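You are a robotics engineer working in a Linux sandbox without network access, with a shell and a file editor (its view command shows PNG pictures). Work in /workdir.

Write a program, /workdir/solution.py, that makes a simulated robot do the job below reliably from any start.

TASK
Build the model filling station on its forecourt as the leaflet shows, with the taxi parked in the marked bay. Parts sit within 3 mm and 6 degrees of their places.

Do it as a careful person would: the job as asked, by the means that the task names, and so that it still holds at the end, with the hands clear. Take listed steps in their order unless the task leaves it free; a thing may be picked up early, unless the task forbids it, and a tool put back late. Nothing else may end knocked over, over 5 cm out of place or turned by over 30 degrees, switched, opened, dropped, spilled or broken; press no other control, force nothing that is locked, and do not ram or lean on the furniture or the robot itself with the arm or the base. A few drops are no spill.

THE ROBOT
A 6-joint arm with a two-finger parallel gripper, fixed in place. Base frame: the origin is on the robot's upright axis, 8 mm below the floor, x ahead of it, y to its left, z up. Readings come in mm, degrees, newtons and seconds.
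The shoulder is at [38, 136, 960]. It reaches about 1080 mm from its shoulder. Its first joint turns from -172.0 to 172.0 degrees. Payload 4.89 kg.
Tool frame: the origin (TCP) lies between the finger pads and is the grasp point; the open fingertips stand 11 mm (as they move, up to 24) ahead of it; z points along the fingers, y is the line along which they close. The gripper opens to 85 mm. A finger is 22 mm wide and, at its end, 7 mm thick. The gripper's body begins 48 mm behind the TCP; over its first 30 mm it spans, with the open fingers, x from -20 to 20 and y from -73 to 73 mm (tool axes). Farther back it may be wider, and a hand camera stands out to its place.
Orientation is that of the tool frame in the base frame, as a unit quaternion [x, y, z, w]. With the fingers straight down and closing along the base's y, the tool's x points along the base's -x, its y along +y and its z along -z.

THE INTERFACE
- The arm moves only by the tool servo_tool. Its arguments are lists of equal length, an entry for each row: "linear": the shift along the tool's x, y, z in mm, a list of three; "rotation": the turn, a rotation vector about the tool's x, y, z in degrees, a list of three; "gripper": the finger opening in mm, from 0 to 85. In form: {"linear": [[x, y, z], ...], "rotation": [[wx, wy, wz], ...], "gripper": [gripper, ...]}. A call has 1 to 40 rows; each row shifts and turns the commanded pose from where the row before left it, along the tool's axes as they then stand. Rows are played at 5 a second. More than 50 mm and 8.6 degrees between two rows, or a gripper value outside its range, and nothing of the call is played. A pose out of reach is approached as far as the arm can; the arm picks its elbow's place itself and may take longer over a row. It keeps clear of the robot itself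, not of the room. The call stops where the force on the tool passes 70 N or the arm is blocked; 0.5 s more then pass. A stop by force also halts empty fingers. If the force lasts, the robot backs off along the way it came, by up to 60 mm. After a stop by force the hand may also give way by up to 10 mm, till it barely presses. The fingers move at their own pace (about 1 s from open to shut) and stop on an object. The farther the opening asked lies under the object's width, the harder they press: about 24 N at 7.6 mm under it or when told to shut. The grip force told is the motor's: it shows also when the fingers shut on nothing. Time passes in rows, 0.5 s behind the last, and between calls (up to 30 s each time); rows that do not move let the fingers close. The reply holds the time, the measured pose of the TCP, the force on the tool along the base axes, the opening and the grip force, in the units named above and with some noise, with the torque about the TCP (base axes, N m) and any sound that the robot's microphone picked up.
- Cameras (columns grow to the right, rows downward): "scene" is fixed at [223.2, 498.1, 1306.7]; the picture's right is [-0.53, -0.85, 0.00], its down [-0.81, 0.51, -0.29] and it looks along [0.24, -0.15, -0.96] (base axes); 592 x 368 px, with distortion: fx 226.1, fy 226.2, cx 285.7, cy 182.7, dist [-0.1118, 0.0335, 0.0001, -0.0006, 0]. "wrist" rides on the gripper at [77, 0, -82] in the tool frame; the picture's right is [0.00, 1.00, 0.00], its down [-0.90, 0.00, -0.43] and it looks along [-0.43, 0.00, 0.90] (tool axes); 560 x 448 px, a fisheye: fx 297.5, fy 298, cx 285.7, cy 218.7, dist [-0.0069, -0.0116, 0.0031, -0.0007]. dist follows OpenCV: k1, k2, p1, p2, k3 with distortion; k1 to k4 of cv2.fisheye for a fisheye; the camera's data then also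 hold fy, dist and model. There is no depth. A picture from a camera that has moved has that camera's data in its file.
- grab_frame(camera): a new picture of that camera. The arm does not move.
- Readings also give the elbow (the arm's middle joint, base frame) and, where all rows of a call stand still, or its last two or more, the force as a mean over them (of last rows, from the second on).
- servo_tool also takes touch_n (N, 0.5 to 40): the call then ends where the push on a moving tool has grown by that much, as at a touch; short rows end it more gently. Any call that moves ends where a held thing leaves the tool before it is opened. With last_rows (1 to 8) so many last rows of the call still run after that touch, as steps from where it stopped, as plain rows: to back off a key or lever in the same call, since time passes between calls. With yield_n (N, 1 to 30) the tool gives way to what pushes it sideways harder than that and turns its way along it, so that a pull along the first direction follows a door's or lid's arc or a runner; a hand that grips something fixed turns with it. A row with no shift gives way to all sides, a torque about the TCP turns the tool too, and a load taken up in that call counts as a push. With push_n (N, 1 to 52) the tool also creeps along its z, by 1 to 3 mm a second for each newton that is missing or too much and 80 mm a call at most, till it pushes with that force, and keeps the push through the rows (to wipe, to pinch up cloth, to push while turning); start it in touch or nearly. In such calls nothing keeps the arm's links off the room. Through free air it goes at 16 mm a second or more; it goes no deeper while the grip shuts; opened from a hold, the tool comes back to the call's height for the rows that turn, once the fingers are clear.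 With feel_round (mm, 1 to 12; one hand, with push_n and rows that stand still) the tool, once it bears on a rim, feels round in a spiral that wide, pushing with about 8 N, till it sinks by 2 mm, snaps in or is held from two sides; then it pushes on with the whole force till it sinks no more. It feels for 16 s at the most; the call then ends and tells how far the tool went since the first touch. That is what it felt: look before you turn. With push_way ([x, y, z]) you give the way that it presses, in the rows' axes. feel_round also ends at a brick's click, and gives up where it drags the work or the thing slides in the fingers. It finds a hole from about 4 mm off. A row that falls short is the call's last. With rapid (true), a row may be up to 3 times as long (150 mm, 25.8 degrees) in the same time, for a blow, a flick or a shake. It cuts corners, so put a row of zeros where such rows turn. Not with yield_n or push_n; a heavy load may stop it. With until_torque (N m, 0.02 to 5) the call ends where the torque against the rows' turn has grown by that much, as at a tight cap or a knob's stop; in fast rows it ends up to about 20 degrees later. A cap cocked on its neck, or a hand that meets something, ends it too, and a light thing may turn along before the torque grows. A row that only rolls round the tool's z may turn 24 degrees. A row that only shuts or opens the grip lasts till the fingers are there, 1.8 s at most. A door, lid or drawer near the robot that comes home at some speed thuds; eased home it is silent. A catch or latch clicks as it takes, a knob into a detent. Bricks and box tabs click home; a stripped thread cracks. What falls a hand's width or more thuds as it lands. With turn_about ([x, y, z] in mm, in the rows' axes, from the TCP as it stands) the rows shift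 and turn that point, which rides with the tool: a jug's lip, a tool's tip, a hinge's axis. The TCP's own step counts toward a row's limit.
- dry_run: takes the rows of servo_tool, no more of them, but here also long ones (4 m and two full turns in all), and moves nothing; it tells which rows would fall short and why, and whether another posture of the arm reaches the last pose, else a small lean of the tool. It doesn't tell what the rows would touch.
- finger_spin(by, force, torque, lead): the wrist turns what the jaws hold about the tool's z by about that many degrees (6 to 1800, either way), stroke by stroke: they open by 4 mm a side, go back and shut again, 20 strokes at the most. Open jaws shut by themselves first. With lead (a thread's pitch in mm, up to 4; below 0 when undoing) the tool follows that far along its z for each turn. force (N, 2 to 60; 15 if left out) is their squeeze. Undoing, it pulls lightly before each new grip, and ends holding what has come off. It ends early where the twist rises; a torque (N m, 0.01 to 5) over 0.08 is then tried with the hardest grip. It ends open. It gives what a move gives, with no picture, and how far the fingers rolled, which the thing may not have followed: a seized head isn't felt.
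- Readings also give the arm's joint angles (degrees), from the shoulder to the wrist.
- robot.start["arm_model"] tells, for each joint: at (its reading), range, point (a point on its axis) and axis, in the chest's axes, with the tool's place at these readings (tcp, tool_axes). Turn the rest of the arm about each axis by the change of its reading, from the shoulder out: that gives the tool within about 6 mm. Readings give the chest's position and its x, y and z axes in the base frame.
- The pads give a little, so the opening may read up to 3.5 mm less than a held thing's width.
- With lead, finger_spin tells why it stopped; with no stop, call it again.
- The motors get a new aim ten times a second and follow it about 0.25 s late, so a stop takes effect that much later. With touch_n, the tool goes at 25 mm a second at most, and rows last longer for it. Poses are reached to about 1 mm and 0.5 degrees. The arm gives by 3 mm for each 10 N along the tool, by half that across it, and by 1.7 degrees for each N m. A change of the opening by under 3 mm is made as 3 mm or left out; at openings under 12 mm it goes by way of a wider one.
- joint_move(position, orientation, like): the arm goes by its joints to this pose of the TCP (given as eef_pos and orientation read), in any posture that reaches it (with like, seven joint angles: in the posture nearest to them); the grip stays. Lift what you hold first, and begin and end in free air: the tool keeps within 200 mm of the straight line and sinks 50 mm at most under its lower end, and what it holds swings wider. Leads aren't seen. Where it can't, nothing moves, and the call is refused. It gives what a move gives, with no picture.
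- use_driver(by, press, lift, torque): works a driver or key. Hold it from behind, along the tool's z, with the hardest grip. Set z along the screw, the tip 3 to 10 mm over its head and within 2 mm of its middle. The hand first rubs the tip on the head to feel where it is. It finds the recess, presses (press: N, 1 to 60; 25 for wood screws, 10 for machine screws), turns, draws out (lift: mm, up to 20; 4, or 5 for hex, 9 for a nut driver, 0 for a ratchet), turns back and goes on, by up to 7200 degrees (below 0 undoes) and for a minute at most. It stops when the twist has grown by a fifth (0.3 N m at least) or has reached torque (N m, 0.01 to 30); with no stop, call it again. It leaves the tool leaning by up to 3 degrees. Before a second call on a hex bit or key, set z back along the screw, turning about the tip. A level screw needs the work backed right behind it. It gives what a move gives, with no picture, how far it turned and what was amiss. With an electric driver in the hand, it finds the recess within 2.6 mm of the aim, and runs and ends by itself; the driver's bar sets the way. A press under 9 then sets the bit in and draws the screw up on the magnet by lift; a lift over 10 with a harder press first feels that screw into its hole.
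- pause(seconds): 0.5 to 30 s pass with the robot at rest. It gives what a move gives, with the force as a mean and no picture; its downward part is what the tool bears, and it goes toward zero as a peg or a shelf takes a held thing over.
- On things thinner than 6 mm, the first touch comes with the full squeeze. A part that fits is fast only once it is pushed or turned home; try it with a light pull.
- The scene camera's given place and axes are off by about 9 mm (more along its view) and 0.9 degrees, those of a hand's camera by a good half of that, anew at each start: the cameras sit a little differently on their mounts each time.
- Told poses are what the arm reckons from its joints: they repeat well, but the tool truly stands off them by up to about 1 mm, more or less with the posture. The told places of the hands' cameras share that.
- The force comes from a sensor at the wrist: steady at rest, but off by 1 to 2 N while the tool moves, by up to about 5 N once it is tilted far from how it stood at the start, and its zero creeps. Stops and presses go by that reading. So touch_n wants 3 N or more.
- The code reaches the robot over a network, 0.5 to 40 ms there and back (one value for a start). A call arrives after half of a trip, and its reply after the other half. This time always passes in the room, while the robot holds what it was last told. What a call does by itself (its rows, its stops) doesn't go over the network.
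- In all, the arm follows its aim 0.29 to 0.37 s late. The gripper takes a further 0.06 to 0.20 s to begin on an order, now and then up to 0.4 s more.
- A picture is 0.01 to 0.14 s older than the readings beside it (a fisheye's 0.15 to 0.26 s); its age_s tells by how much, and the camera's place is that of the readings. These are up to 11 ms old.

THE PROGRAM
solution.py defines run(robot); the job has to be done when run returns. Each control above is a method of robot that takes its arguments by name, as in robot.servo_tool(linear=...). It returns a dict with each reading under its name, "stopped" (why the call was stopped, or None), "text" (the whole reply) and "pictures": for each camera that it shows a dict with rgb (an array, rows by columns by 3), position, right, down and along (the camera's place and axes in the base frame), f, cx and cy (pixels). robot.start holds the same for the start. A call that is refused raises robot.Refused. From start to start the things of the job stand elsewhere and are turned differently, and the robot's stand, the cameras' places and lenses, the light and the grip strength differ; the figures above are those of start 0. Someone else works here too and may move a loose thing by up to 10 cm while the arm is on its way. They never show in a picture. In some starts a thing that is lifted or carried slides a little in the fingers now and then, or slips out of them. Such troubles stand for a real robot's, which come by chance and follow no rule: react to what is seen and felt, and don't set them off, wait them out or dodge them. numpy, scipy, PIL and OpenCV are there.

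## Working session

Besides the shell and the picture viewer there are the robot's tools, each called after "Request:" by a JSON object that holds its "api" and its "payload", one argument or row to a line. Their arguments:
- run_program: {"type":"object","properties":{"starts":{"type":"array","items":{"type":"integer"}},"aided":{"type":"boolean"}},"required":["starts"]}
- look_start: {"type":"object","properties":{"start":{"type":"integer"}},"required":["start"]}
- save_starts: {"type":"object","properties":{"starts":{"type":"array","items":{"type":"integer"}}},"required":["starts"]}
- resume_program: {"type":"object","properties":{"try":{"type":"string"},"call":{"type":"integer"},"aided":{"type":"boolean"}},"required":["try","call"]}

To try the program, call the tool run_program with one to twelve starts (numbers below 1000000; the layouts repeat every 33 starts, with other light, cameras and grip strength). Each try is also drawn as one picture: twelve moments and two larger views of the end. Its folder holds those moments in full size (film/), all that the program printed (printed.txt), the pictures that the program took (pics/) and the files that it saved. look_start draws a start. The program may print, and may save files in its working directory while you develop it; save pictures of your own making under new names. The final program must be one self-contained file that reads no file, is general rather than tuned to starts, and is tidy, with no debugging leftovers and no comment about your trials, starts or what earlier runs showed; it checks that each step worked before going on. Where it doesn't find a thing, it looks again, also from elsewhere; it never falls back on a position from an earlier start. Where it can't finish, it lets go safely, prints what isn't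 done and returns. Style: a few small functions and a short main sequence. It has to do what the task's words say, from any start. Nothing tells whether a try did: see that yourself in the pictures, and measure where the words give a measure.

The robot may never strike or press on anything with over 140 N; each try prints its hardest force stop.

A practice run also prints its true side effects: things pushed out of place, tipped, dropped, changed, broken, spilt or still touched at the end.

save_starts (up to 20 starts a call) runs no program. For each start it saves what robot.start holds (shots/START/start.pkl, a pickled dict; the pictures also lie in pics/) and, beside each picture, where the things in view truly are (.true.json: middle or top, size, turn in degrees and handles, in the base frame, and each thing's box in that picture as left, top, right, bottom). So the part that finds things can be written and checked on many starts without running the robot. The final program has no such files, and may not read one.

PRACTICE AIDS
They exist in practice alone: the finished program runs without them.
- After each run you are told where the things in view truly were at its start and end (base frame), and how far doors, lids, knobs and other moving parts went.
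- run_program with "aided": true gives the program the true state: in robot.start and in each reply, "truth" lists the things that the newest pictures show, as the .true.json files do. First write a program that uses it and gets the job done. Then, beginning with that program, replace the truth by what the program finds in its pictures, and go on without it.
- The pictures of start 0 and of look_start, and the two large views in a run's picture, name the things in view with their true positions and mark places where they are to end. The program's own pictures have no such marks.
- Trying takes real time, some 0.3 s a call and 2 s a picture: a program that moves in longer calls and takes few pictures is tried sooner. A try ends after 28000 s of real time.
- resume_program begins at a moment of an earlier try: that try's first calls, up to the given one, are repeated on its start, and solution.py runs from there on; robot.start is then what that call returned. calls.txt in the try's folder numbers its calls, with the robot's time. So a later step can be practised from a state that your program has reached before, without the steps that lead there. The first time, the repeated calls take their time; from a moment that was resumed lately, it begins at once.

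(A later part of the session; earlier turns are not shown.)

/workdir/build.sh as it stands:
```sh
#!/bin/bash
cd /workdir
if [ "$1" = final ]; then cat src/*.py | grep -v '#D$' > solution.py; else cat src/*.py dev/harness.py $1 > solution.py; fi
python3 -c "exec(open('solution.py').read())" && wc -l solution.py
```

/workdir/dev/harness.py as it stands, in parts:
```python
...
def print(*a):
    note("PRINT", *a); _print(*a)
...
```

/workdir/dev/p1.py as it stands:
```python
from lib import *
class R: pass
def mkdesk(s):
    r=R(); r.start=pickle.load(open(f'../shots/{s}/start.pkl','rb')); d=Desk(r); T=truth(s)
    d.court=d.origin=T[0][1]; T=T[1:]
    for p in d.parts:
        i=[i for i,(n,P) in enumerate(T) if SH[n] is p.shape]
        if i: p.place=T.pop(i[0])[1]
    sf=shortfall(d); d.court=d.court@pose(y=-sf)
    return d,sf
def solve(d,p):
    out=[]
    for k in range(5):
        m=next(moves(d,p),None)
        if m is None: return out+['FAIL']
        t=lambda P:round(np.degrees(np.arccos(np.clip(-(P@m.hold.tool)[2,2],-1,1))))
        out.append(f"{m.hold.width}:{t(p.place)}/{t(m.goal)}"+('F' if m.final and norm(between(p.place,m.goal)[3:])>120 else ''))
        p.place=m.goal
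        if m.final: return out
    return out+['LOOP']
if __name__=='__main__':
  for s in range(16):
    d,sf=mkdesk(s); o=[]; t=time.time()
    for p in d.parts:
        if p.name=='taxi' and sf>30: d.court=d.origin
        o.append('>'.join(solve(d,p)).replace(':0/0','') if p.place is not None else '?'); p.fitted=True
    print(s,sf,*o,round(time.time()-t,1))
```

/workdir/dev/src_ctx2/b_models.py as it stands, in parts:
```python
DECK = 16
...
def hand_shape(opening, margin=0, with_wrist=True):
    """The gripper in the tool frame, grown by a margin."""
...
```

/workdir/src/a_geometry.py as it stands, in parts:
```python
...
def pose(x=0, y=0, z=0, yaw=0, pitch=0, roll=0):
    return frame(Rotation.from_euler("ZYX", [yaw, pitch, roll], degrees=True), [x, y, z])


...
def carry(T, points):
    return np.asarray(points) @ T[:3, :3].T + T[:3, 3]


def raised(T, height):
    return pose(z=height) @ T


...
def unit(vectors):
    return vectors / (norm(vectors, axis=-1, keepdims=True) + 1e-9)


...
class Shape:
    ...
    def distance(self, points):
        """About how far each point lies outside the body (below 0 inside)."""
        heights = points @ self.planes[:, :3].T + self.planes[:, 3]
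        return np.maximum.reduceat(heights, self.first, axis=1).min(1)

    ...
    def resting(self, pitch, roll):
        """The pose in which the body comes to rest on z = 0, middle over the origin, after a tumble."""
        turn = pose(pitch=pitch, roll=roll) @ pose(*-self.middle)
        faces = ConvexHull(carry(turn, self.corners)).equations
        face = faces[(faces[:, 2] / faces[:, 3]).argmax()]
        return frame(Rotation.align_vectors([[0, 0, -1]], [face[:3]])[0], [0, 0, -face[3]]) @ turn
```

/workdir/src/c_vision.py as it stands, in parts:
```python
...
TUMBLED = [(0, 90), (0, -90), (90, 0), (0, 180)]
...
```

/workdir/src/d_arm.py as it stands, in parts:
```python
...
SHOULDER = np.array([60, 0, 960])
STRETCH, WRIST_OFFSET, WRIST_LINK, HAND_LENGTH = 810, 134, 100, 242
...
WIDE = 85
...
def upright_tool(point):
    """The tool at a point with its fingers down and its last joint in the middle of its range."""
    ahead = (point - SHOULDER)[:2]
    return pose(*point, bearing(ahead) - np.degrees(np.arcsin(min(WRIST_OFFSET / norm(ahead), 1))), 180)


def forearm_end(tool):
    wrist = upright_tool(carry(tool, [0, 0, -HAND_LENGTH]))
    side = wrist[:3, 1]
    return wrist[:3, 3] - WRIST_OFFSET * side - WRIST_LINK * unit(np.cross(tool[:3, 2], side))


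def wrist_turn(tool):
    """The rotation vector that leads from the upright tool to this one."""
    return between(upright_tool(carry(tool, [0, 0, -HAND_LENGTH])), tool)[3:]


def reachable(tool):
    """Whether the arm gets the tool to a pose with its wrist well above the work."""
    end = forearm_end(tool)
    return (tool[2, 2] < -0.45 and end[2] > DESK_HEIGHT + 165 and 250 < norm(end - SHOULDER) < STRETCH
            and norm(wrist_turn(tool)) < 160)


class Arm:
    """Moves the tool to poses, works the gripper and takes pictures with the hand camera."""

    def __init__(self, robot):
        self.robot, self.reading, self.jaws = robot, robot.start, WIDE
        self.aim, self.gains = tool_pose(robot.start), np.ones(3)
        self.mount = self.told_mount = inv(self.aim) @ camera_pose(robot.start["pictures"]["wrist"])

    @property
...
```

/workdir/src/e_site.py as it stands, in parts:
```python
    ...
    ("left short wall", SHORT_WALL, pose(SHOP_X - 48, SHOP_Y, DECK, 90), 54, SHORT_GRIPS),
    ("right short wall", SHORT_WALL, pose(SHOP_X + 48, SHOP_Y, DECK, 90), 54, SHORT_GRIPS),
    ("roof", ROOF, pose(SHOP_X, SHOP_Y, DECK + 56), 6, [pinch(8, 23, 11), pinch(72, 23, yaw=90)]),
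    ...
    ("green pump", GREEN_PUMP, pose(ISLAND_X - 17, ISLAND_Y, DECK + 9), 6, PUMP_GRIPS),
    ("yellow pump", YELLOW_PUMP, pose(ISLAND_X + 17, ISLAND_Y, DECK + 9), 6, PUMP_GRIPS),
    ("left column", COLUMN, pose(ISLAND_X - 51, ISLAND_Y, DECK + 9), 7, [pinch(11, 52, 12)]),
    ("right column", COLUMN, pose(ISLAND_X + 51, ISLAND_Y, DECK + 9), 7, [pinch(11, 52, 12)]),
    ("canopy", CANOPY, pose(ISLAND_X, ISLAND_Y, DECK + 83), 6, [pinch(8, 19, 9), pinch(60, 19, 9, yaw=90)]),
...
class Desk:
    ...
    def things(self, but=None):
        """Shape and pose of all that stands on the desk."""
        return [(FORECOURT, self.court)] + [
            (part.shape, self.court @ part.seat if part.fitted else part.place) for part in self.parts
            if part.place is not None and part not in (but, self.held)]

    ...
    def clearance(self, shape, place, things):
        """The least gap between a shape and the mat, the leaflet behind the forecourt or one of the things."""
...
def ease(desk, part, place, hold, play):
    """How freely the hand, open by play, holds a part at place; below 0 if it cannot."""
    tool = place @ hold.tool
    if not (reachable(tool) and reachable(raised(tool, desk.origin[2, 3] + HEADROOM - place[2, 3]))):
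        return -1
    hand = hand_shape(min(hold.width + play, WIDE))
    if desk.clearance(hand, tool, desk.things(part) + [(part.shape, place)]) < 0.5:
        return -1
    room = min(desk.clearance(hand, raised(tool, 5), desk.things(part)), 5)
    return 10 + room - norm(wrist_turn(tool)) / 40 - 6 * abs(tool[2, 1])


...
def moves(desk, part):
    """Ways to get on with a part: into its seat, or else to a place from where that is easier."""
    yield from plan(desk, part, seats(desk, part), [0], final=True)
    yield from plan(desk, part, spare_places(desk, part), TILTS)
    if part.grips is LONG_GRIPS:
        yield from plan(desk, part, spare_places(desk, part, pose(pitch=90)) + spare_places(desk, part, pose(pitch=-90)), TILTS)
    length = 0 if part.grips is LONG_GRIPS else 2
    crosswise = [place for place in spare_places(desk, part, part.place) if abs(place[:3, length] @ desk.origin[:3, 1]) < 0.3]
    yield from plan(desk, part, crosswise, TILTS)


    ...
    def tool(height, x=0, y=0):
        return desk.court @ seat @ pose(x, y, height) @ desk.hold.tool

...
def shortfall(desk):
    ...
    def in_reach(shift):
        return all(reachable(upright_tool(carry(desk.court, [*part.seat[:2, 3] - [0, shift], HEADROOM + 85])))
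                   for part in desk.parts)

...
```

```bash
cd /workdir && python3 - <<'E'
p='src/d_arm.py'; s=open(p).read()
a=s.index('def forearm_end'); b=s.index('def wrist_turn')
s=s[:a]+'''def wrist_joints(tool):
    """The places of the wrist's three joints, from the hand to the end of the forearm."""
    wrist = upright_tool(carry(tool, [0, 0, -HAND_LENGTH]))
    side = wrist[:3, 1]
    return np.cumsum([wrist[:3, 3], -WRIST_LINK * unit(np.cross(tool[:3, 2], side)), -WRIST_OFFSET * side], axis=0)


'''+s[b:]
a=s.index('def reachable'); b=s.index('class Arm')
s=s[:a]+'''def reachable(tool):
    return tool[2, 2] < -0.45 and 250 < norm(wrist_joints(tool)[2] - SHOULDER) < STRETCH and norm(wrist_turn(tool)) < 160


'''+s[b:]
open(p,'w').write(s)
p='src/e_site.py'; s=open(p).read()
s=s.replace('''    hand = hand_shape(min(hold.width + play, WIDE))
    if desk.clearance(hand, tool, desk.things(part) + [(part.shape, place)]) < 0.5:
        return -1
    room = min(desk.clearance(hand, raised(tool, 5), desk.things(part)), 5)
''','''    hand, others, joints = hand_shape(min(hold.width + play, WIDE)), desk.things(part), wrist_joints(tool)
    links = np.vstack([joints, np.linspace(joints[2], SHOULDER, 20)])
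    if links[:, 2].min() < desk.origin[2, 3] + 90 or any(shape.distance(carry(inv(T), links)).min() < 55 for shape, T in others):
        return -1
    if desk.clearance(hand, tool, others + [(part.shape, place)]) < 0.5:
        return -1
    room = min(desk.clearance(hand, raised(tool, 5), others), 5)
''')
s=s.replace("HEADROOM + 85]","HEADROOM + 100]")
open(p,'w').write(s)
E
cd dev && python3 p1.py; grep -h "plan False" ../runs/009*/notes.txt
```

```text
0 0 14 5 5 5 5 8 30 14 14 11 11 8 8 38 7.9
1 25 14 5 5 5 5 8 30 14 14 11 11 8 8:45/45>8 38 8.0
2 15 14 5 5 5 5 8 30 14 14 11 11 60:15/15>8 34:15/15>8 38 8.5
3 40 14 5 5 5 5 8 30 14 14 11 11 8:45/45>8 8 38 6.4
4 0 14 5 5 5 5 8 30 14 14 11 11 8 8 38 6.7
5 0 40 5 5 5 5 8 30 14 14 11 11 8:15/15>8 8 38 7.7
6 40 40 5 5 5 5 8 30 14 14 11 11 8 34:30/30>8 38 7.5
7 100 14 5 5 5 5 8 30 14 14 11:15/15>11 11 8:15/15>8 8:30/30>8 38 9.1
8 60 40 5 5 5 5 8 30 14 14 11 11 8 8:30/30>8 38 7.5
9 20 14 5 5 5 5 8 30 14 14 11 11 8 8 38 7.1
10 105 14 5 5 5 5 8 30 14 14 11:15/15>11 11 8:15/15>8 34:30/30>8 38 8.8
11 100 14 5 5:15/15>5 5 5 8:15/15>8 30 14 14 11 11 60:45/45>8 34:30/30>8 38 8.6
12 80 40 5 5 5 5 8 30 14 14 11 11 60:30/30>8 8:45/45>8 38F 8.0
13 40 14 5 5 5 5 8 30 14 14 11 11 60:45/45>8 8:30/30>8 38 8.2
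14 85 14 5 5 5 5 8 30 14 14 11 11 8 34:30/30>8 38 8.2
15 80 14 5 5 5 5 8 30 14 14 11 11 8 34:45/45>8 38 7.9
[401] plan False 8 [ 1.55 -44.98 3.74] [ 1.31 -44.95 3.22]
[424] plan False 8 [ 0. -0. 2.52] [-0.02 0.04 2.4 ]
[238] plan False 5 [ 9.12 -13.1 69.26] [ -1.57 -14.88 -12.06]
[348] plan False 8 [ 8.03 -13.54 60.95] [ -2.17 -14.83 -16.62]
[568] plan False 60 [ 10.85 -44.11 26.19] [ -5.98 -44.67 -14.49]
[620] plan False 34 [ 10.81 -28.68 40.33] [ -3.53 -29.8 -13.24]
[364] plan False 8 [ -6.09 -14.16 -46.25] [ -1.72 -14.86 -12.9 ]
```

```bash
cd /workdir && sed -i 's/seats(desk, part), \[0\], final=True)/seats(desk, part), TILTS[:5], final=True)/' src/e_site.py && cat > dev/p2.py <<'E'
from p1 import *
rng=np.random.default_rng(int(sys.argv[2]))
for s in eval(sys.argv[1]):
    d,sf=mkdesk(s)
    for p in d.parts:
        o=[];t=time.time(); home=p.place
        if p.name not in('right short wall','yellow pump','right column'):
          for k in range(5):
            for _ in range(50):
                u=rng.uniform(.2,.8); c=home[:3,3]*(1-u)+u*(d.court@p.seat)[:3,3]+rng.normal(0,25,3); tb=TUMBLED[rng.integers(2 if 'wall' in p.name or 'sign' in p.name or 'column' in p.name else 4)]
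                on=(abs(carry(inv(d.court),c))[:2]<[150,100]).all()
                P=pose(*c[:2],d.origin[2,3]+DECK*on,rng.uniform(0,360))@p.shape.resting(*tb)
                if d.clearance(p.shape,raised(P,3),d.things(p))>2: break
            p.place=P; o.append(f"{tb}"*(tb not in TUMBLED[:2])+'>'.join(solve(d,p)).replace(':0/0',''))
          print(s,p.name,'|'.join(o),round(time.time()-t,1),flush=True)
        p.fitted=True
E
cd dev && (python3 p1.py > p.out &) ; timeout 500 python3 p2.py "[0,11]" 0; cat p.out
```

```text
0 shop counter 40>40:30/60>14|(90, 0)FAIL|(0, 180)FAIL|40:15/15>40:30/60>14|40:15/15>40:30/60>14 9.0
0 window wall 62:30/60>5:30/60|62:30/60>5:30/60|62:30/60>5:30/60|FAIL|62:30/60>5:30/60 15.1
0 long wall 62:30/60>5:30/60|62>62:30/60>5:30/60F|62:30/60>5:30/60|62:30/60>5:30/60|FAIL 12.8
0 left short wall 55>55:30/60>5|55:30/60>5|55:15/15>55>55:30/60>5|55:30/60>5|55:30/60>5 12.6
0 roof (90, 0)FAIL|FAIL|FAIL|FAIL|(0, 180)FAIL 12.8
0 pump island FAIL|FAIL|FAIL|(90, 0)30:45/45>30|(90, 0)30:45/45>30 15.5
0 green pump (90, 0)14:30/60|20:30/60F|(0, 180)14>14>14>14>14>LOOP|(0, 180)14>14>14>14>14>LOOP|(90, 0)14:30/60 35.8
0 left column 11:6/6>11:45/49>11|11:6/6>11:45/49>11|11:45/49>11|11:45/49>11|11:45/49>11 89.7
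0 canopy (0, 180)FAIL|FAIL|(90, 0)FAIL|(0, 180)FAIL|(0, 180)FAIL 14.4
0 pole sign FAIL|34:15/15>34>34:45/49>8|34:45/49>8|FAIL|34:45/49>8 9.5
0 taxi (0, 180)38>38>38>38>38>LOOP|FAIL|(90, 0)38>38>38>38>38>LOOP|FAIL|FAIL 16.9
11 shop counter (90, 0)FAIL|(90, 0)FAIL|FAIL|(90, 0)14>14:30/60>14|FAIL 4.8
11 window wall 62:30/60>5:30/60|FAIL|FAIL|FAIL|62:30/60>5:30/60 14.9
11 long wall 62:30/60>5:30/60|62:30/60>5:30/60|62:30/60>5:30/60F|62:30/60>5:30/60F|62:30/60>5:30/60 11.9
11 left short wall 55:30/60>5|55>55>55:30/60>5|55:30/60>5|55:30/60>5|55:30/60>5 9.8
11 roof FAIL|FAIL|FAIL|(0, 180)FAIL|(0, 180)FAIL 8.0
11 pump island FAIL|(0, 180)30>30>30>30>30>LOOP|FAIL|(90, 0)30:45/45>30|(90, 0)30:30/30>30:45/45>30 19.8
11 green pump (0, 180)14>14>14>14>14>LOOP|(90, 0)14:30/60F|(90, 0)14:30/60F|(0, 180)14>14>14>14>14>LOOP|20:30/60 51.8
11 left column 11:6/6>11:46/49>11|11:45/49>11|11:45/49>11|11:6/6>11:45/49>11|11:6/6>11:45/49>11 54.6
11 canopy FAIL|(0, 180)FAIL|FAIL|FAIL|FAIL 1.9
11 pole sign 34>34:45/49>8|34>34:45/49>8|34:15/15>34:45/49>8|34:45/49>8|34:30/30>34:60/34>8 4.4
11 taxi (90, 0)38>38>38>38>38>LOOP|FAIL|FAIL|FAIL|FAIL 4.2
0 0 14 5 5 5 5 8 30 14 14 11 11 8 8 38 22.9
1 25 14 5 5 5 5 8 30 14 14 11 11 8 8:45/45>8 38 28.2
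2 15 14 5 5 5 5 8 30 14 14 11 11 60:15/15 34:15/15 38 32.4
3 40 14 5 5 5 5 8 30 14 14 11 11 8:45/45>8 8 38 22.1
4 0 14 5 5 5 5 8 30 14 14 11 11 8 8 38 25.8
5 0 40 5 5 5 5 8 30 14 14 11 11 8:15/15 8 38 27.3
6 40 40 5 5 5 5 8 30 14 14 11 11 8 34:30/30 38 23.3
7 100 14 5 5 5 5 8 30 14 14 11:15/15 11 8:15/15 8:30/30 38 15.8
8 60 40 5 5 5 5 8 30 14 14 11 11 8 8:30/30 38 24.7
9 20 14 5 5 5 5 8 30 14 14 11 11 8 8 38 23.3
10 105 14 5 5 5 5 8 30 14 14 11:15/15 11 8:15/15 34:30/30 38 16.1
11 100 14 5 5:15/15 5 5 8:15/15 30 14 14 11 11 60:45/45>8 34:30/30 38 24.3
12 80 40 5 5 5 5 8 30 14 14 11 11 60:30/30 8:45/45>8 38F 25.8
13 40 14 5 5 5 5 8 30 14 14 11 11 60:45/45>8 8:30/30 38 30.0
14 85 14 5 5 5 5 8 30 14 14 11 11 8 34:30/30 38 36.1
15 80 14 5 5 5 5 8 30 14 14 11 11 8 34:45/45>8 38 25.6
```

```bash
cd /workdir && ./build.sh
```

```text
1185 solution.py
```

Request:
{"api": "run_program", "payload": {
  "starts": [3,8,12,35,37,39,40,42,43,46,47,48],
  "aided": true
}}

```text
start 3: the program ran to its end; ended at 1033 s after 530 calls; force stops 0; side effects: none; picture: runs/011_start3/film.png
truly, at the start (base frame, mm): model forecourt middle [676.0, 564.0, 768.0], turned -51.0 degrees; shop counter middle [786.0, 147.0, 752.0], turned -153.0 degrees; long wall middle [792.0, 348.0, 768.0], turned -51.0 degrees; window wall middle [745.0, 311.0, 768.0], turned -51.0 degrees; short wall middle [664.0, 284.0, 768.0], turned -51.0 degrees; short wall middle [701.0, 237.0, 768.0], turned -51.0 degrees; shop roof middle [849.0, 230.0, 752.0], turned -51.0 degrees; pump island middle [378.0, 678.0, 745.0], turned -57.0 degrees; green pump middle [321.0, 604.0, 762.0], turned -41.0 degrees; yellow pump middle [273.0, 668.0, 762.0], turned -61.0 degrees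; canopy column middle [293.0, 783.0, 777.0], turned -53.0 degrees; canopy column middle [225.0, 732.0, 777.0], turned -53.0 degrees; forecourt canopy middle [555.0, 865.0, 746.0], turned -75.0 degrees; pole sign middle [345.0, 784.0, 784.0], turned 20.0 degrees; model taxi middle [707.0, 132.0, 754.0], turned -57.0 degrees; blue parts tray middle [750.0, 225.0, 740.0], turned -51.0 degrees
truly, at the end (base frame, mm): model forecourt middle [671.0, 560.0, 768.0], turned -52.0 degrees; shop counter middle [760.0, 531.0, 764.0], turned 128.0 degrees; window wall middle [733.0, 509.0, 780.0], turned -52.0 degrees; short wall middle [728.0, 566.0, 780.0], turned -52.0 degrees; shop roof middle [757.0, 528.0, 820.0], turned -52.0 degrees; pump island middle [609.0, 603.0, 757.0], turned -52.0 degrees; green pump middle [599.0, 615.0, 783.0], turned -52.0 degrees; yellow pump middle [620.0, 589.0, 783.0], turned -52.0 degrees; canopy column middle [578.0, 643.0, 798.0], turned -58.0 degrees; canopy column middle [641.0, 563.0, 798.0], turned -58.0 degrees; forecourt canopy middle [610.0, 602.0, 845.0], turned -52.0 degrees; pole sign middle [656.0, 688.0, 796.0], turned -52.0 degrees; model taxi middle [675.0, 467.0, 766.0], turned -52.0 degrees; blue parts tray middle [750.0, 225.0, 740.0], turned -51.0 degrees; model filling station leaflet middle [870.0, 697.0, 866.0], turned -51.0 degrees; blue parts tray middle [347.0, 711.0, 740.0], turned -53.0 degrees
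pump island: the arm was stopped on its way (stopped in row 5: the held thing left the tool; the commanded pose is now the measured one)
The filling station is built and the taxi is parked.

start 8: the program ran to its end; ended at 945 s after 490 calls; force stops 0; side effects: none; picture: runs/011_start8/film.png
truly, at the start (base frame, mm): model forecourt middle [554.0, 690.0, 777.0], turned -43.0 degrees; shop counter middle [625.0, 331.0, 761.0], turned -47.0 degrees; long wall middle [723.0, 508.0, 777.0], turned -41.0 degrees; window wall middle [683.0, 463.0, 777.0], turned -41.0 degrees; short wall middle [608.0, 423.0, 777.0], turned -41.0 degrees; short wall middle [653.0, 383.0, 777.0], turned -41.0 degrees; shop roof middle [799.0, 401.0, 761.0], turned -41.0 degrees; pump island middle [249.0, 765.0, 754.0], turned -44.0 degrees; green pump middle [210.0, 681.0, 771.0], turned -28.0 degrees; yellow pump middle [149.0, 732.0, 771.0], turned -48.0 degrees; canopy column middle [143.0, 849.0, 786.0], turned -40.0 degrees; canopy column middle [88.0, 784.0, 786.0], turned -40.0 degrees; forecourt canopy middle [301.0, 830.0, 759.0], turned -37.0 degrees; pole sign middle [284.0, 943.0, 789.0], turned -96.0 degrees; model taxi middle [706.0, 258.0, 763.0], turned -135.0 degrees
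truly, at the end (base frame, mm): model forecourt middle [550.0, 684.0, 777.0], turned -43.0 degrees; shop counter middle [643.0, 669.0, 773.0], turned -43.0 degrees; window wall middle [619.0, 643.0, 789.0], turned -43.0 degrees; short wall middle [605.0, 699.0, 789.0], turned -43.0 degrees; short wall middle [675.0, 633.0, 789.0], turned -43.0 degrees; shop roof middle [640.0, 666.0, 829.0], turned -44.0 degrees; pump island middle [483.0, 717.0, 766.0], turned -43.0 degrees; green pump middle [471.0, 729.0, 792.0], turned -43.0 degrees; yellow pump middle [495.0, 706.0, 792.0], turned -43.0 degrees; canopy column middle [446.0, 752.0, 807.0], turned -42.0 degrees; canopy column middle [520.0, 683.0, 807.0], turned -53.0 degrees; forecourt canopy middle [483.0, 717.0, 854.0], turned -43.0 degrees; pole sign middle [516.0, 809.0, 805.0], turned -43.0 degrees; model taxi middle [568.0, 594.0, 775.0], turned -43.0 degrees; blue parts tray middle [702.0, 379.0, 749.0], turned -41.0 degrees; model filling station leaflet middle [735.0, 854.0, 875.0], turned -42.0 degrees
The filling station is built and the taxi is parked.

start 12: the program ran to its end; ended at 1079 s after 540 calls; force stops 0; side effects: none; picture: runs/011_start12/film.png
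truly, at the start (base frame, mm): model forecourt middle [661.0, 637.0, 774.0], turned -46.0 degrees; shop counter middle [764.0, 304.0, 758.0], turned -137.0 degrees; long wall middle [817.0, 440.0, 774.0], turned -50.0 degrees; window wall middle [771.0, 401.0, 774.0], turned -50.0 degrees; short wall middle [691.0, 372.0, 774.0], turned -50.0 degrees; short wall middle [729.0, 326.0, 774.0], turned -50.0 degrees; shop roof middle [845.0, 266.0, 758.0], turned -144.0 degrees; pump island middle [347.0, 719.0, 751.0], turned -52.0 degrees; green pump middle [297.0, 640.0, 768.0], turned -36.0 degrees; yellow pump middle [243.0, 700.0, 768.0], turned -56.0 degrees; canopy column middle [253.0, 816.0, 783.0], turned -48.0 degrees; canopy column middle [190.0, 759.0, 783.0], turned -48.0 degrees; forecourt canopy middle [535.0, 857.0, 752.0], turned 133.0 degrees; pole sign middle [411.0, 976.0, 786.0], turned -88.0 degrees; model taxi middle [744.0, 196.0, 760.0], turned 153.0 degrees
truly, at the end (base frame, mm): model forecourt middle [658.0, 631.0, 774.0], turned -47.0 degrees; shop counter middle [749.0, 610.0, 770.0], turned -47.0 degrees; window wall middle [723.0, 586.0, 786.0], turned -47.0 degrees; short wall middle [779.0, 573.0, 786.0], turned -47.0 degrees; short wall middle [713.0, 642.0, 786.0], turned -47.0 degrees; shop roof middle [745.0, 608.0, 826.0], turned 133.0 degrees; pump island middle [592.0, 668.0, 763.0], turned -46.0 degrees; green pump middle [581.0, 680.0, 789.0], turned -46.0 degrees; yellow pump middle [604.0, 656.0, 789.0], turned -46.0 degrees; canopy column middle [557.0, 705.0, 804.0], turned -46.0 degrees; canopy column middle [628.0, 631.0, 804.0], turned -60.0 degrees; forecourt canopy middle [593.0, 669.0, 851.0], turned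 134.0 degrees; pole sign middle [631.0, 758.0, 802.0], turned -47.0 degrees; model taxi middle [669.0, 539.0, 772.0], turned -47.0 degrees; blue parts tray middle [778.0, 315.0, 746.0], turned -50.0 degrees; model filling station leaflet middle [822.0, 813.0, 871.0], turned -43.0 degrees
roof: it has been moved
The filling station is built and the taxi is parked.

start 35: the program ran to its end; ended at 1021 s after 533 calls; force stops 0; side effects: none; picture: runs/011_start35/film.png
truly, at the start (base frame, mm): model forecourt middle [588.0, 614.0, 774.0], turned -43.0 degrees; shop counter middle [705.0, 250.0, 758.0], turned -32.0 degrees; long wall middle [739.0, 411.0, 774.0], turned -43.0 degrees; window wall middle [698.0, 368.0, 774.0], turned -43.0 degrees; short wall middle [621.0, 329.0, 774.0], turned -43.0 degrees; short wall middle [665.0, 288.0, 774.0], turned -43.0 degrees; shop roof middle [812.0, 302.0, 758.0], turned -43.0 degrees; pump island middle [304.0, 691.0, 751.0], turned -48.0 degrees; green pump middle [260.0, 609.0, 768.0], turned -32.0 degrees; yellow pump middle [202.0, 664.0, 768.0], turned -52.0 degrees; canopy column middle [204.0, 781.0, 783.0], turned -44.0 degrees; canopy column middle [145.0, 720.0, 783.0], turned -44.0 degrees; forecourt canopy middle [455.0, 826.0, 752.0], turned -40.0 degrees; pole sign middle [355.0, 883.0, 786.0], turned -163.0 degrees; model taxi middle [686.0, 185.0, 760.0], turned -49.0 degrees; blue parts tray middle [715.0, 283.0, 746.0], turned -43.0 degrees
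truly, at the end (base frame, mm): model forecourt middle [575.0, 599.0, 774.0], turned -44.0 degrees; shop counter middle [667.0, 583.0, 770.0], turned -44.0 degrees; window wall middle [643.0, 558.0, 786.0], turned -44.0 degrees; short wall middle [629.0, 613.0, 786.0], turned -44.0 degrees; shop roof middle [665.0, 580.0, 826.0], turned -44.0 degrees; pump island middle [507.0, 632.0, 763.0], turned -43.0 degrees; green pump middle [495.0, 644.0, 789.0], turned -43.0 degrees; yellow pump middle [520.0, 621.0, 789.0], turned -43.0 degrees; canopy column middle [545.0, 598.0, 804.0], turned -54.0 degrees; canopy column middle [470.0, 668.0, 804.0], turned -52.0 degrees; forecourt canopy middle [508.0, 633.0, 851.0], turned -43.0 degrees; pole sign middle [542.0, 724.0, 802.0], turned 136.0 degrees; model taxi middle [592.0, 509.0, 772.0], turned -43.0 degrees; blue parts tray middle [715.0, 283.0, 746.0], turned -43.0 degrees; model filling station leaflet middle [781.0, 769.0, 872.0], turned -50.0 degrees; blue parts tray middle [269.0, 718.0, 746.0], turned -44.0 degrees
The filling station is built and the taxi is parked.

start 37: the program ran to its end; ended at 912 s after 472 calls; force stops 0; side effects: none; picture: runs/011_start37/film.png
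truly, at the start (base frame, mm): model forecourt middle [638.0, 533.0, 776.0], turned -49.0 degrees; long wall middle [757.0, 311.0, 776.0], turned -52.0 degrees; window wall middle [709.0, 274.0, 776.0], turned -52.0 degrees; short wall middle [628.0, 248.0, 776.0], turned -52.0 degrees; short wall middle [665.0, 201.0, 776.0], turned -52.0 degrees; shop roof middle [797.0, 183.0, 760.0], turned -52.0 degrees; pump island middle [343.0, 644.0, 753.0], turned -48.0 degrees; green pump middle [298.0, 562.0, 770.0], turned -32.0 degrees; yellow pump middle [240.0, 618.0, 770.0], turned -52.0 degrees; canopy column middle [243.0, 735.0, 785.0], turned -44.0 degrees; canopy column middle [183.0, 674.0, 785.0], turned -44.0 degrees; forecourt canopy middle [398.0, 705.0, 758.0], turned -41.0 degrees; pole sign middle [435.0, 772.0, 788.0], turned 52.0 degrees; model taxi middle [712.0, 96.0, 762.0], turned 34.0 degrees; blue parts tray middle [713.0, 188.0, 748.0], turned -52.0 degrees
truly, at the end (base frame, mm): model forecourt middle [638.0, 533.0, 776.0], turned -49.0 degrees; shop counter middle [729.0, 508.0, 772.0], turned 131.0 degrees; window wall middle [702.0, 485.0, 788.0], turned -49.0 degrees; short wall middle [694.0, 542.0, 788.0], turned -49.0 degrees; shop roof middle [726.0, 505.0, 828.0], turned -49.0 degrees; pump island middle [574.0, 574.0, 765.0], turned -49.0 degrees; green pump middle [563.0, 587.0, 791.0], turned -49.0 degrees; yellow pump middle [586.0, 561.0, 791.0], turned -49.0 degrees; canopy column middle [608.0, 535.0, 806.0], turned -59.0 degrees; canopy column middle [541.0, 612.0, 806.0], turned -58.0 degrees; forecourt canopy middle [575.0, 574.0, 853.0], turned -49.0 degrees; pole sign middle [618.0, 661.0, 804.0], turned 131.0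 degrees; model taxi middle [645.0, 442.0, 774.0], turned -49.0 degrees; blue parts tray middle [713.0, 188.0, 748.0], turned -52.0 degrees; model filling station leaflet middle [841.0, 656.0, 873.0], turned -55.0 degrees; blue parts tray middle [307.0, 672.0, 748.0], turned -44.0 degrees
The filling station is built and the taxi is parked.

start 39: the program ran to its end; ended at 942 s after 491 calls; force stops 0; side effects: none; picture: runs/011_start39/film.png
truly, at the start (base frame, mm): model forecourt middle [556.0, 667.0, 769.0], turned -40.0 degrees; shop counter middle [665.0, 338.0, 754.0], turned 43.0 degrees; long wall middle [716.0, 482.0, 769.0], turned -43.0 degrees; window wall middle [675.0, 438.0, 769.0], turned -43.0 degrees; short wall middle [599.0, 400.0, 769.0], turned -43.0 degrees; short wall middle [643.0, 359.0, 769.0], turned -43.0 degrees; shop roof middle [790.0, 373.0, 753.0], turned -43.0 degrees; pump island middle [266.0, 738.0, 746.0], turned -44.0 degrees; green pump middle [226.0, 653.0, 763.0], turned -28.0 degrees; yellow pump middle [165.0, 705.0, 763.0], turned -48.0 degrees; canopy column middle [160.0, 821.0, 778.0], turned -40.0 degrees; canopy column middle [105.0, 757.0, 778.0], turned -40.0 degrees; forecourt canopy middle [317.0, 803.0, 751.0], turned -37.0 degrees; pole sign middle [371.0, 932.0, 781.0], turned -49.0 degrees; model taxi middle [664.0, 255.0, 756.0], turned -49.0 degrees; blue parts tray middle [228.0, 763.0, 741.0], turned -40.0 degrees
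truly, at the end (base frame, mm): model forecourt middle [552.0, 662.0, 769.0], turned -40.0 degrees; shop counter middle [645.0, 651.0, 766.0], turned 139.0 degrees; window wall middle [622.0, 625.0, 781.0], turned -40.0 degrees; short wall middle [606.0, 680.0, 781.0], turned -41.0 degrees; shop roof middle [642.0, 648.0, 821.0], turned -41.0 degrees; pump island middle [483.0, 692.0, 758.0], turned -40.0 degrees; green pump middle [470.0, 703.0, 784.0], turned -40.0 degrees; yellow pump middle [496.0, 681.0, 784.0], turned -41.0 degrees; canopy column middle [444.0, 725.0, 799.0], turned -46.0 degrees; canopy column middle [521.0, 660.0, 799.0], turned -49.0 degrees; forecourt canopy middle [482.0, 693.0, 846.0], turned -40.0 degrees; pole sign middle [512.0, 785.0, 797.0], turned -40.0 degrees; model taxi middle [574.0, 573.0, 768.0], turned -40.0 degrees; blue parts tray middle [693.0, 354.0, 741.0], turned -43.0 degrees; model filling station leaflet middle [725.0, 838.0, 867.0], turned -39.0 degrees; blue parts tray middle [228.0, 763.0, 741.0], turned -40.0 degrees
The filling station is built and the taxi is parked.

start 40: the program ran to its end; ended at 939 s after 495 calls; force stops 0; side effects: none; picture: runs/011_start40/film.png
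truly, at the start (base frame, mm): model forecourt middle [630.0, 675.0, 771.0], turned -48.0 degrees; shop counter middle [715.0, 320.0, 755.0], turned -164.0 degrees; long wall middle [748.0, 462.0, 771.0], turned -48.0 degrees; window wall middle [703.0, 422.0, 771.0], turned -48.0 degrees; short wall middle [624.0, 391.0, 771.0], turned -48.0 degrees; short wall middle [664.0, 346.0, 771.0], turned -48.0 degrees; shop roof middle [811.0, 347.0, 755.0], turned -48.0 degrees; pump island middle [342.0, 773.0, 748.0], turned -52.0 degrees; green pump middle [291.0, 695.0, 765.0], turned -36.0 degrees; yellow pump middle [238.0, 755.0, 765.0], turned -56.0 degrees; canopy column middle [248.0, 871.0, 780.0], turned -48.0 degrees; canopy column middle [185.0, 814.0, 780.0], turned -48.0 degrees; forecourt canopy middle [402.0, 831.0, 753.0], turned -45.0 degrees; pole sign middle [480.0, 923.0, 783.0], turned 56.0 degrees; model taxi middle [675.0, 241.0, 757.0], turned -54.0 degrees; blue parts tray middle [308.0, 804.0, 743.0], turned -48.0 degrees
truly, at the end (base frame, mm): model forecourt middle [626.0, 672.0, 771.0], turned -49.0 degrees; shop counter middle [717.0, 648.0, 767.0], turned 132.0 degrees; window wall middle [690.0, 625.0, 783.0], turned -49.0 degrees; short wall middle [746.0, 610.0, 783.0], turned -49.0 degrees; short wall middle [682.0, 681.0, 783.0], turned -49.0 degrees; shop roof middle [714.0, 645.0, 823.0], turned -49.0 degrees; pump island middle [563.0, 711.0, 760.0], turned -48.0 degrees; green pump middle [551.0, 724.0, 786.0], turned -48.0 degrees; yellow pump middle [574.0, 699.0, 786.0], turned -48.0 degrees; canopy column middle [597.0, 673.0, 801.0], turned -34.0 degrees; canopy column middle [529.0, 749.0, 801.0], turned -63.0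 degrees; forecourt canopy middle [562.0, 711.0, 848.0], turned -48.0 degrees; pole sign middle [604.0, 799.0, 799.0], turned 131.0 degrees; model taxi middle [636.0, 581.0, 769.0], turned -48.0 degrees; blue parts tray middle [714.0, 337.0, 743.0], turned -48.0 degrees; model filling station leaflet middle [836.0, 792.0, 869.0], turned -50.0 degrees
The filling station is built and the taxi is parked.

start 42: the program ran to its end; ended at 978 s after 514 calls; force stops 0; side effects: none; picture: runs/011_start42/film.png
truly, at the start (base frame, mm): model forecourt middle [709.0, 471.0, 771.0], turned -44.0 degrees; shop counter middle [766.0, 14.0, 756.0], turned 166.0 degrees; long wall middle [841.0, 258.0, 771.0], turned -50.0 degrees; window wall middle [795.0, 219.0, 771.0], turned -50.0 degrees; short wall middle [714.0, 191.0, 771.0], turned -50.0 degrees; short wall middle [752.0, 145.0, 771.0], turned -50.0 degrees; shop roof middle [900.0, 140.0, 755.0], turned -50.0 degrees; pump island middle [410.0, 574.0, 748.0], turned -53.0 degrees; green pump middle [358.0, 496.0, 765.0], turned -37.0 degrees; yellow pump middle [306.0, 557.0, 765.0], turned -57.0 degrees; canopy column middle [318.0, 673.0, 780.0], turned -49.0 degrees; canopy column middle [253.0, 618.0, 780.0], turned -49.0 degrees; forecourt canopy middle [557.0, 705.0, 749.0], turned -32.0 degrees; pole sign middle [451.0, 657.0, 787.0], turned 150.0 degrees; model taxi middle [704.0, 86.0, 758.0], turned -51.0 degrees; blue parts tray middle [377.0, 605.0, 743.0], turned -49.0 degrees
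truly, at the end (base frame, mm): model forecourt middle [691.0, 453.0, 771.0], turned -45.0 degrees; shop counter middle [783.0, 435.0, 768.0], turned 135.0 degrees; window wall middle [759.0, 410.0, 783.0], turned -45.0 degrees; short wall middle [746.0, 466.0, 783.0], turned -45.0 degrees; short wall middle [814.0, 399.0, 783.0], turned -45.0 degrees; shop roof middle [780.0, 432.0, 823.0], turned -45.0 degrees; pump island middle [700.0, 355.0, 760.0], turned 26.0 degrees; green pump middle [358.0, 496.0, 765.0], turned -37.0 degrees; yellow pump middle [306.0, 557.0, 765.0], turned -57.0 degrees; canopy column middle [318.0, 673.0, 780.0], turned -49.0 degrees; canopy column middle [253.0, 618.0, 780.0], turned -49.0 degrees; forecourt canopy middle [557.0, 705.0, 749.0], turned -32.0 degrees; pole sign middle [451.0, 657.0, 787.0], turned 150.0 degrees; model taxi middle [704.0, 86.0, 758.0], turned -51.0 degrees; blue parts tray middle [801.0, 134.0, 743.0], turned -50.0 degrees; model filling station leaflet middle [864.0, 641.0, 869.0], turned -48.0 degrees
pump island: the arm was stopped on its way (stopped in row 7: the held thing left the tool; the commanded pose is now the measured one)
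pump island: the arm was stopped on its way (stopped in row 13: the held thing left the tool; the commanded pose is now the measured one)
Stopped: the pump island could not be fitted.
Not done: pump island, green pump, yellow pump, left column, right column, canopy, pole sign, taxi

start 43: the program ran to its end; ended at 975 s after 509 calls; force stops 0; side effects: none; picture: runs/011_start43/film.png
truly, at the start (base frame, mm): model forecourt middle [613.0, 681.0, 774.0], turned -53.0 degrees; shop counter middle [736.0, 280.0, 758.0], turned -43.0 degrees; long wall middle [744.0, 459.0, 774.0], turned -51.0 degrees; window wall middle [697.0, 422.0, 774.0], turned -51.0 degrees; short wall middle [616.0, 395.0, 774.0], turned -51.0 degrees; short wall middle [654.0, 348.0, 774.0], turned -51.0 degrees; shop roof middle [801.0, 340.0, 758.0], turned -51.0 degrees; pump island middle [315.0, 800.0, 751.0], turned -56.0 degrees; green pump middle [259.0, 725.0, 768.0], turned -40.0 degrees; yellow pump middle [210.0, 789.0, 768.0], turned -60.0 degrees; canopy column middle [228.0, 904.0, 783.0], turned -52.0 degrees; canopy column middle [161.0, 852.0, 783.0], turned -52.0 degrees; forecourt canopy middle [379.0, 853.0, 756.0], turned -49.0 degrees; pole sign middle [306.0, 984.0, 790.0], turned -9.0 degrees; model taxi middle [658.0, 243.0, 760.0], turned -57.0 degrees; blue parts tray middle [283.0, 833.0, 746.0], turned -52.0 degrees
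truly, at the end (base frame, mm): model forecourt middle [610.0, 677.0, 774.0], turned -53.0 degrees; shop counter middle [698.0, 646.0, 770.0], turned -53.0 degrees; window wall middle [670.0, 625.0, 786.0], turned -53.0 degrees; short wall middle [666.0, 682.0, 786.0], turned -53.0 degrees; short wall middle [724.0, 605.0, 786.0], turned -53.0 degrees; shop roof middle [694.0, 643.0, 826.0], turned -53.0 degrees; pump island middle [549.0, 721.0, 763.0], turned -53.0 degrees; green pump middle [539.0, 734.0, 789.0], turned -53.0 degrees; yellow pump middle [559.0, 707.0, 789.0], turned -53.0 degrees; canopy column middle [579.0, 680.0, 804.0], turned -61.0 degrees; canopy column middle [518.0, 761.0, 804.0], turned -67.0 degrees; forecourt canopy middle [549.0, 721.0, 851.0], turned -53.0 degrees; pole sign middle [597.0, 805.0, 802.0], turned -53.0 degrees; model taxi middle [612.0, 585.0, 772.0], turned -53.0 degrees; blue parts tray middle [702.0, 336.0, 746.0], turned -51.0 degrees; model filling station leaflet middle [822.0, 804.0, 871.0], turned -52.0 degrees
The filling station is built and the taxi is parked.

start 46: the program ran to its end; ended at 957 s after 519 calls; force stops 0; side effects: none; picture: runs/011_start46/film.png
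truly, at the start (base frame, mm): model forecourt middle [575.0, 652.0, 777.0], turned -44.0 degrees; shop counter middle [725.0, 293.0, 762.0], turned -111.0 degrees; long wall middle [716.0, 454.0, 777.0], turned -45.0 degrees; window wall middle [673.0, 412.0, 777.0], turned -45.0 degrees; short wall middle [596.0, 377.0, 777.0], turned -45.0 degrees; short wall middle [638.0, 334.0, 777.0], turned -45.0 degrees; shop roof middle [785.0, 342.0, 761.0], turned -45.0 degrees; pump island middle [285.0, 738.0, 754.0], turned -49.0 degrees; green pump middle [239.0, 657.0, 772.0], turned -33.0 degrees; yellow pump middle [182.0, 713.0, 772.0], turned -53.0 degrees; canopy column middle [186.0, 830.0, 786.0], turned -45.0 degrees; canopy column middle [126.0, 770.0, 786.0], turned -45.0 degrees; forecourt canopy middle [389.0, 970.0, 755.0], turned 136.0 degrees; pole sign middle [261.0, 935.0, 793.0], turned -134.0 degrees; model taxi middle [654.0, 230.0, 764.0], turned -51.0 degrees
truly, at the end (base frame, mm): model forecourt middle [571.0, 646.0, 777.0], turned -46.0 degrees; shop counter middle [663.0, 627.0, 774.0], turned -46.0 degrees; window wall middle [638.0, 603.0, 789.0], turned -46.0 degrees; short wall middle [694.0, 590.0, 789.0], turned -46.0 degrees; short wall middle [627.0, 659.0, 789.0], turned -46.0 degrees; shop roof middle [661.0, 624.0, 829.0], turned -46.0 degrees; pump island middle [505.0, 682.0, 766.0], turned -46.0 degrees; green pump middle [494.0, 694.0, 793.0], turned -45.0 degrees; yellow pump middle [518.0, 670.0, 793.0], turned -45.0 degrees; canopy column middle [469.0, 718.0, 807.0], turned -57.0 degrees; canopy column middle [541.0, 646.0, 807.0], turned -73.0 degrees; forecourt canopy middle [506.0, 682.0, 854.0], turned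 134.0 degrees; pole sign middle [543.0, 772.0, 805.0], turned -46.0 degrees; model taxi middle [586.0, 555.0, 776.0], turned -46.0 degrees; blue parts tray middle [687.0, 327.0, 749.0], turned -45.0 degrees; model filling station leaflet middle [769.0, 792.0, 875.0], turned -42.0 degrees
The filling station is built and the taxi is parked.

start 47: the program ran to its end; ended at 989 s after 520 calls; force stops 0; side effects: none; picture: runs/011_start47/film.png
truly, at the start (base frame, mm): model forecourt middle [656.0, 652.0, 780.0], turned -44.0 degrees; shop counter middle [684.0, 189.0, 761.0], turned 109.0 degrees; long wall middle [644.0, 355.0, 780.0], turned 46.0 degrees; window wall middle [687.0, 313.0, 780.0], turned 46.0 degrees; short wall middle [724.0, 236.0, 780.0], turned 46.0 degrees; short wall middle [765.0, 279.0, 780.0], turned 46.0 degrees; shop roof middle [755.0, 426.0, 764.0], turned 46.0 degrees; pump island middle [362.0, 729.0, 757.0], turned -48.0 degrees; green pump middle [317.0, 647.0, 775.0], turned -32.0 degrees; yellow pump middle [260.0, 703.0, 775.0], turned -52.0 degrees; canopy column middle [261.0, 820.0, 789.0], turned -44.0 degrees; canopy column middle [202.0, 759.0, 789.0], turned -44.0 degrees; forecourt canopy middle [417.0, 791.0, 762.0], turned -41.0 degrees; pole sign middle [420.0, 918.0, 792.0], turned -10.0 degrees; model taxi middle [869.0, 297.0, 767.0], turned 40.0 degrees
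truly, at the end (base frame, mm): model forecourt middle [653.0, 647.0, 780.0], turned -45.0 degrees; shop counter middle [745.0, 629.0, 777.0], turned 135.0 degrees; window wall middle [720.0, 604.0, 792.0], turned -45.0 degrees; short wall middle [708.0, 660.0, 792.0], turned 135.0 degrees; shop roof middle [743.0, 625.0, 832.0], turned -45.0 degrees; pump island middle [587.0, 682.0, 769.0], turned -44.0 degrees; green pump middle [575.0, 693.0, 796.0], turned -44.0 degrees; yellow pump middle [599.0, 670.0, 796.0], turned -44.0 degrees; canopy column middle [623.0, 646.0, 810.0], turned -52.0 degrees; forecourt canopy middle [587.0, 682.0, 857.0], turned -44.0 degrees; pole sign middle [622.0, 772.0, 808.0], turned -45.0 degrees; model taxi middle [669.0, 556.0, 779.0], turned -45.0 degrees; blue parts tray middle [772.0, 328.0, 752.0], turned 46.0 degrees; model filling station leaflet middle [817.0, 827.0, 878.0], turned -49.0 degrees; blue parts tray middle [326.0, 757.0, 752.0], turned -44.0 degrees
The filling station is built and the taxi is parked.

start 48: the program ran to its end; ended at 1004 s after 536 calls; force stops 0; side effects: none; picture: runs/011_start48/film.png
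truly, at the start (base frame, mm): model forecourt middle [643.0, 655.0, 772.0], turned -45.0 degrees; shop counter middle [772.0, 279.0, 756.0], turned 173.0 degrees; long wall middle [792.0, 447.0, 772.0], turned -44.0 degrees; window wall middle [750.0, 404.0, 772.0], turned -44.0 degrees; short wall middle [673.0, 368.0, 772.0], turned -44.0 degrees; short wall middle [716.0, 326.0, 772.0], turned -44.0 degrees; shop roof middle [863.0, 337.0, 756.0], turned -44.0 degrees; pump island middle [345.0, 744.0, 749.0], turned -48.0 degrees; green pump middle [300.0, 662.0, 766.0], turned -32.0 degrees; yellow pump middle [243.0, 718.0, 766.0], turned -52.0 degrees; canopy column middle [244.0, 835.0, 781.0], turned -44.0 degrees; canopy column middle [185.0, 774.0, 781.0], turned -44.0 degrees; forecourt canopy middle [400.0, 806.0, 754.0], turned -41.0 degrees; pole sign middle [498.0, 929.0, 784.0], turned -173.0 degrees; model taxi middle [734.0, 222.0, 758.0], turned -50.0 degrees
truly, at the end (base frame, mm): model forecourt middle [639.0, 649.0, 772.0], turned -45.0 degrees; shop counter middle [731.0, 631.0, 768.0], turned 135.0 degrees; window wall middle [705.0, 606.0, 784.0], turned -45.0 degrees; short wall middle [694.0, 662.0, 784.0], turned -46.0 degrees; shop roof middle [727.0, 627.0, 824.0], turned -45.0 degrees; pump island middle [573.0, 685.0, 761.0], turned -45.0 degrees; green pump middle [561.0, 697.0, 787.0], turned -45.0 degrees; yellow pump middle [585.0, 673.0, 787.0], turned -45.0 degrees; canopy column middle [609.0, 649.0, 802.0], turned -47.0 degrees; canopy column middle [537.0, 721.0, 802.0], turned -65.0 degrees; forecourt canopy middle [573.0, 685.0, 849.0], turned -45.0 degrees; pole sign middle [609.0, 775.0, 800.0], turned 135.0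 degrees; model taxi middle [653.0, 559.0, 770.0], turned -45.0 degrees; blue parts tray middle [766.0, 320.0, 744.0], turned -44.0 degrees; model filling station leaflet middle [780.0, 866.0, 869.0], turned -42.0 degrees; blue parts tray middle [309.0, 772.0, 744.0], turned -44.0 degrees
taxi: it is not in the fingers
The filling station is built and the taxi is parked.
```

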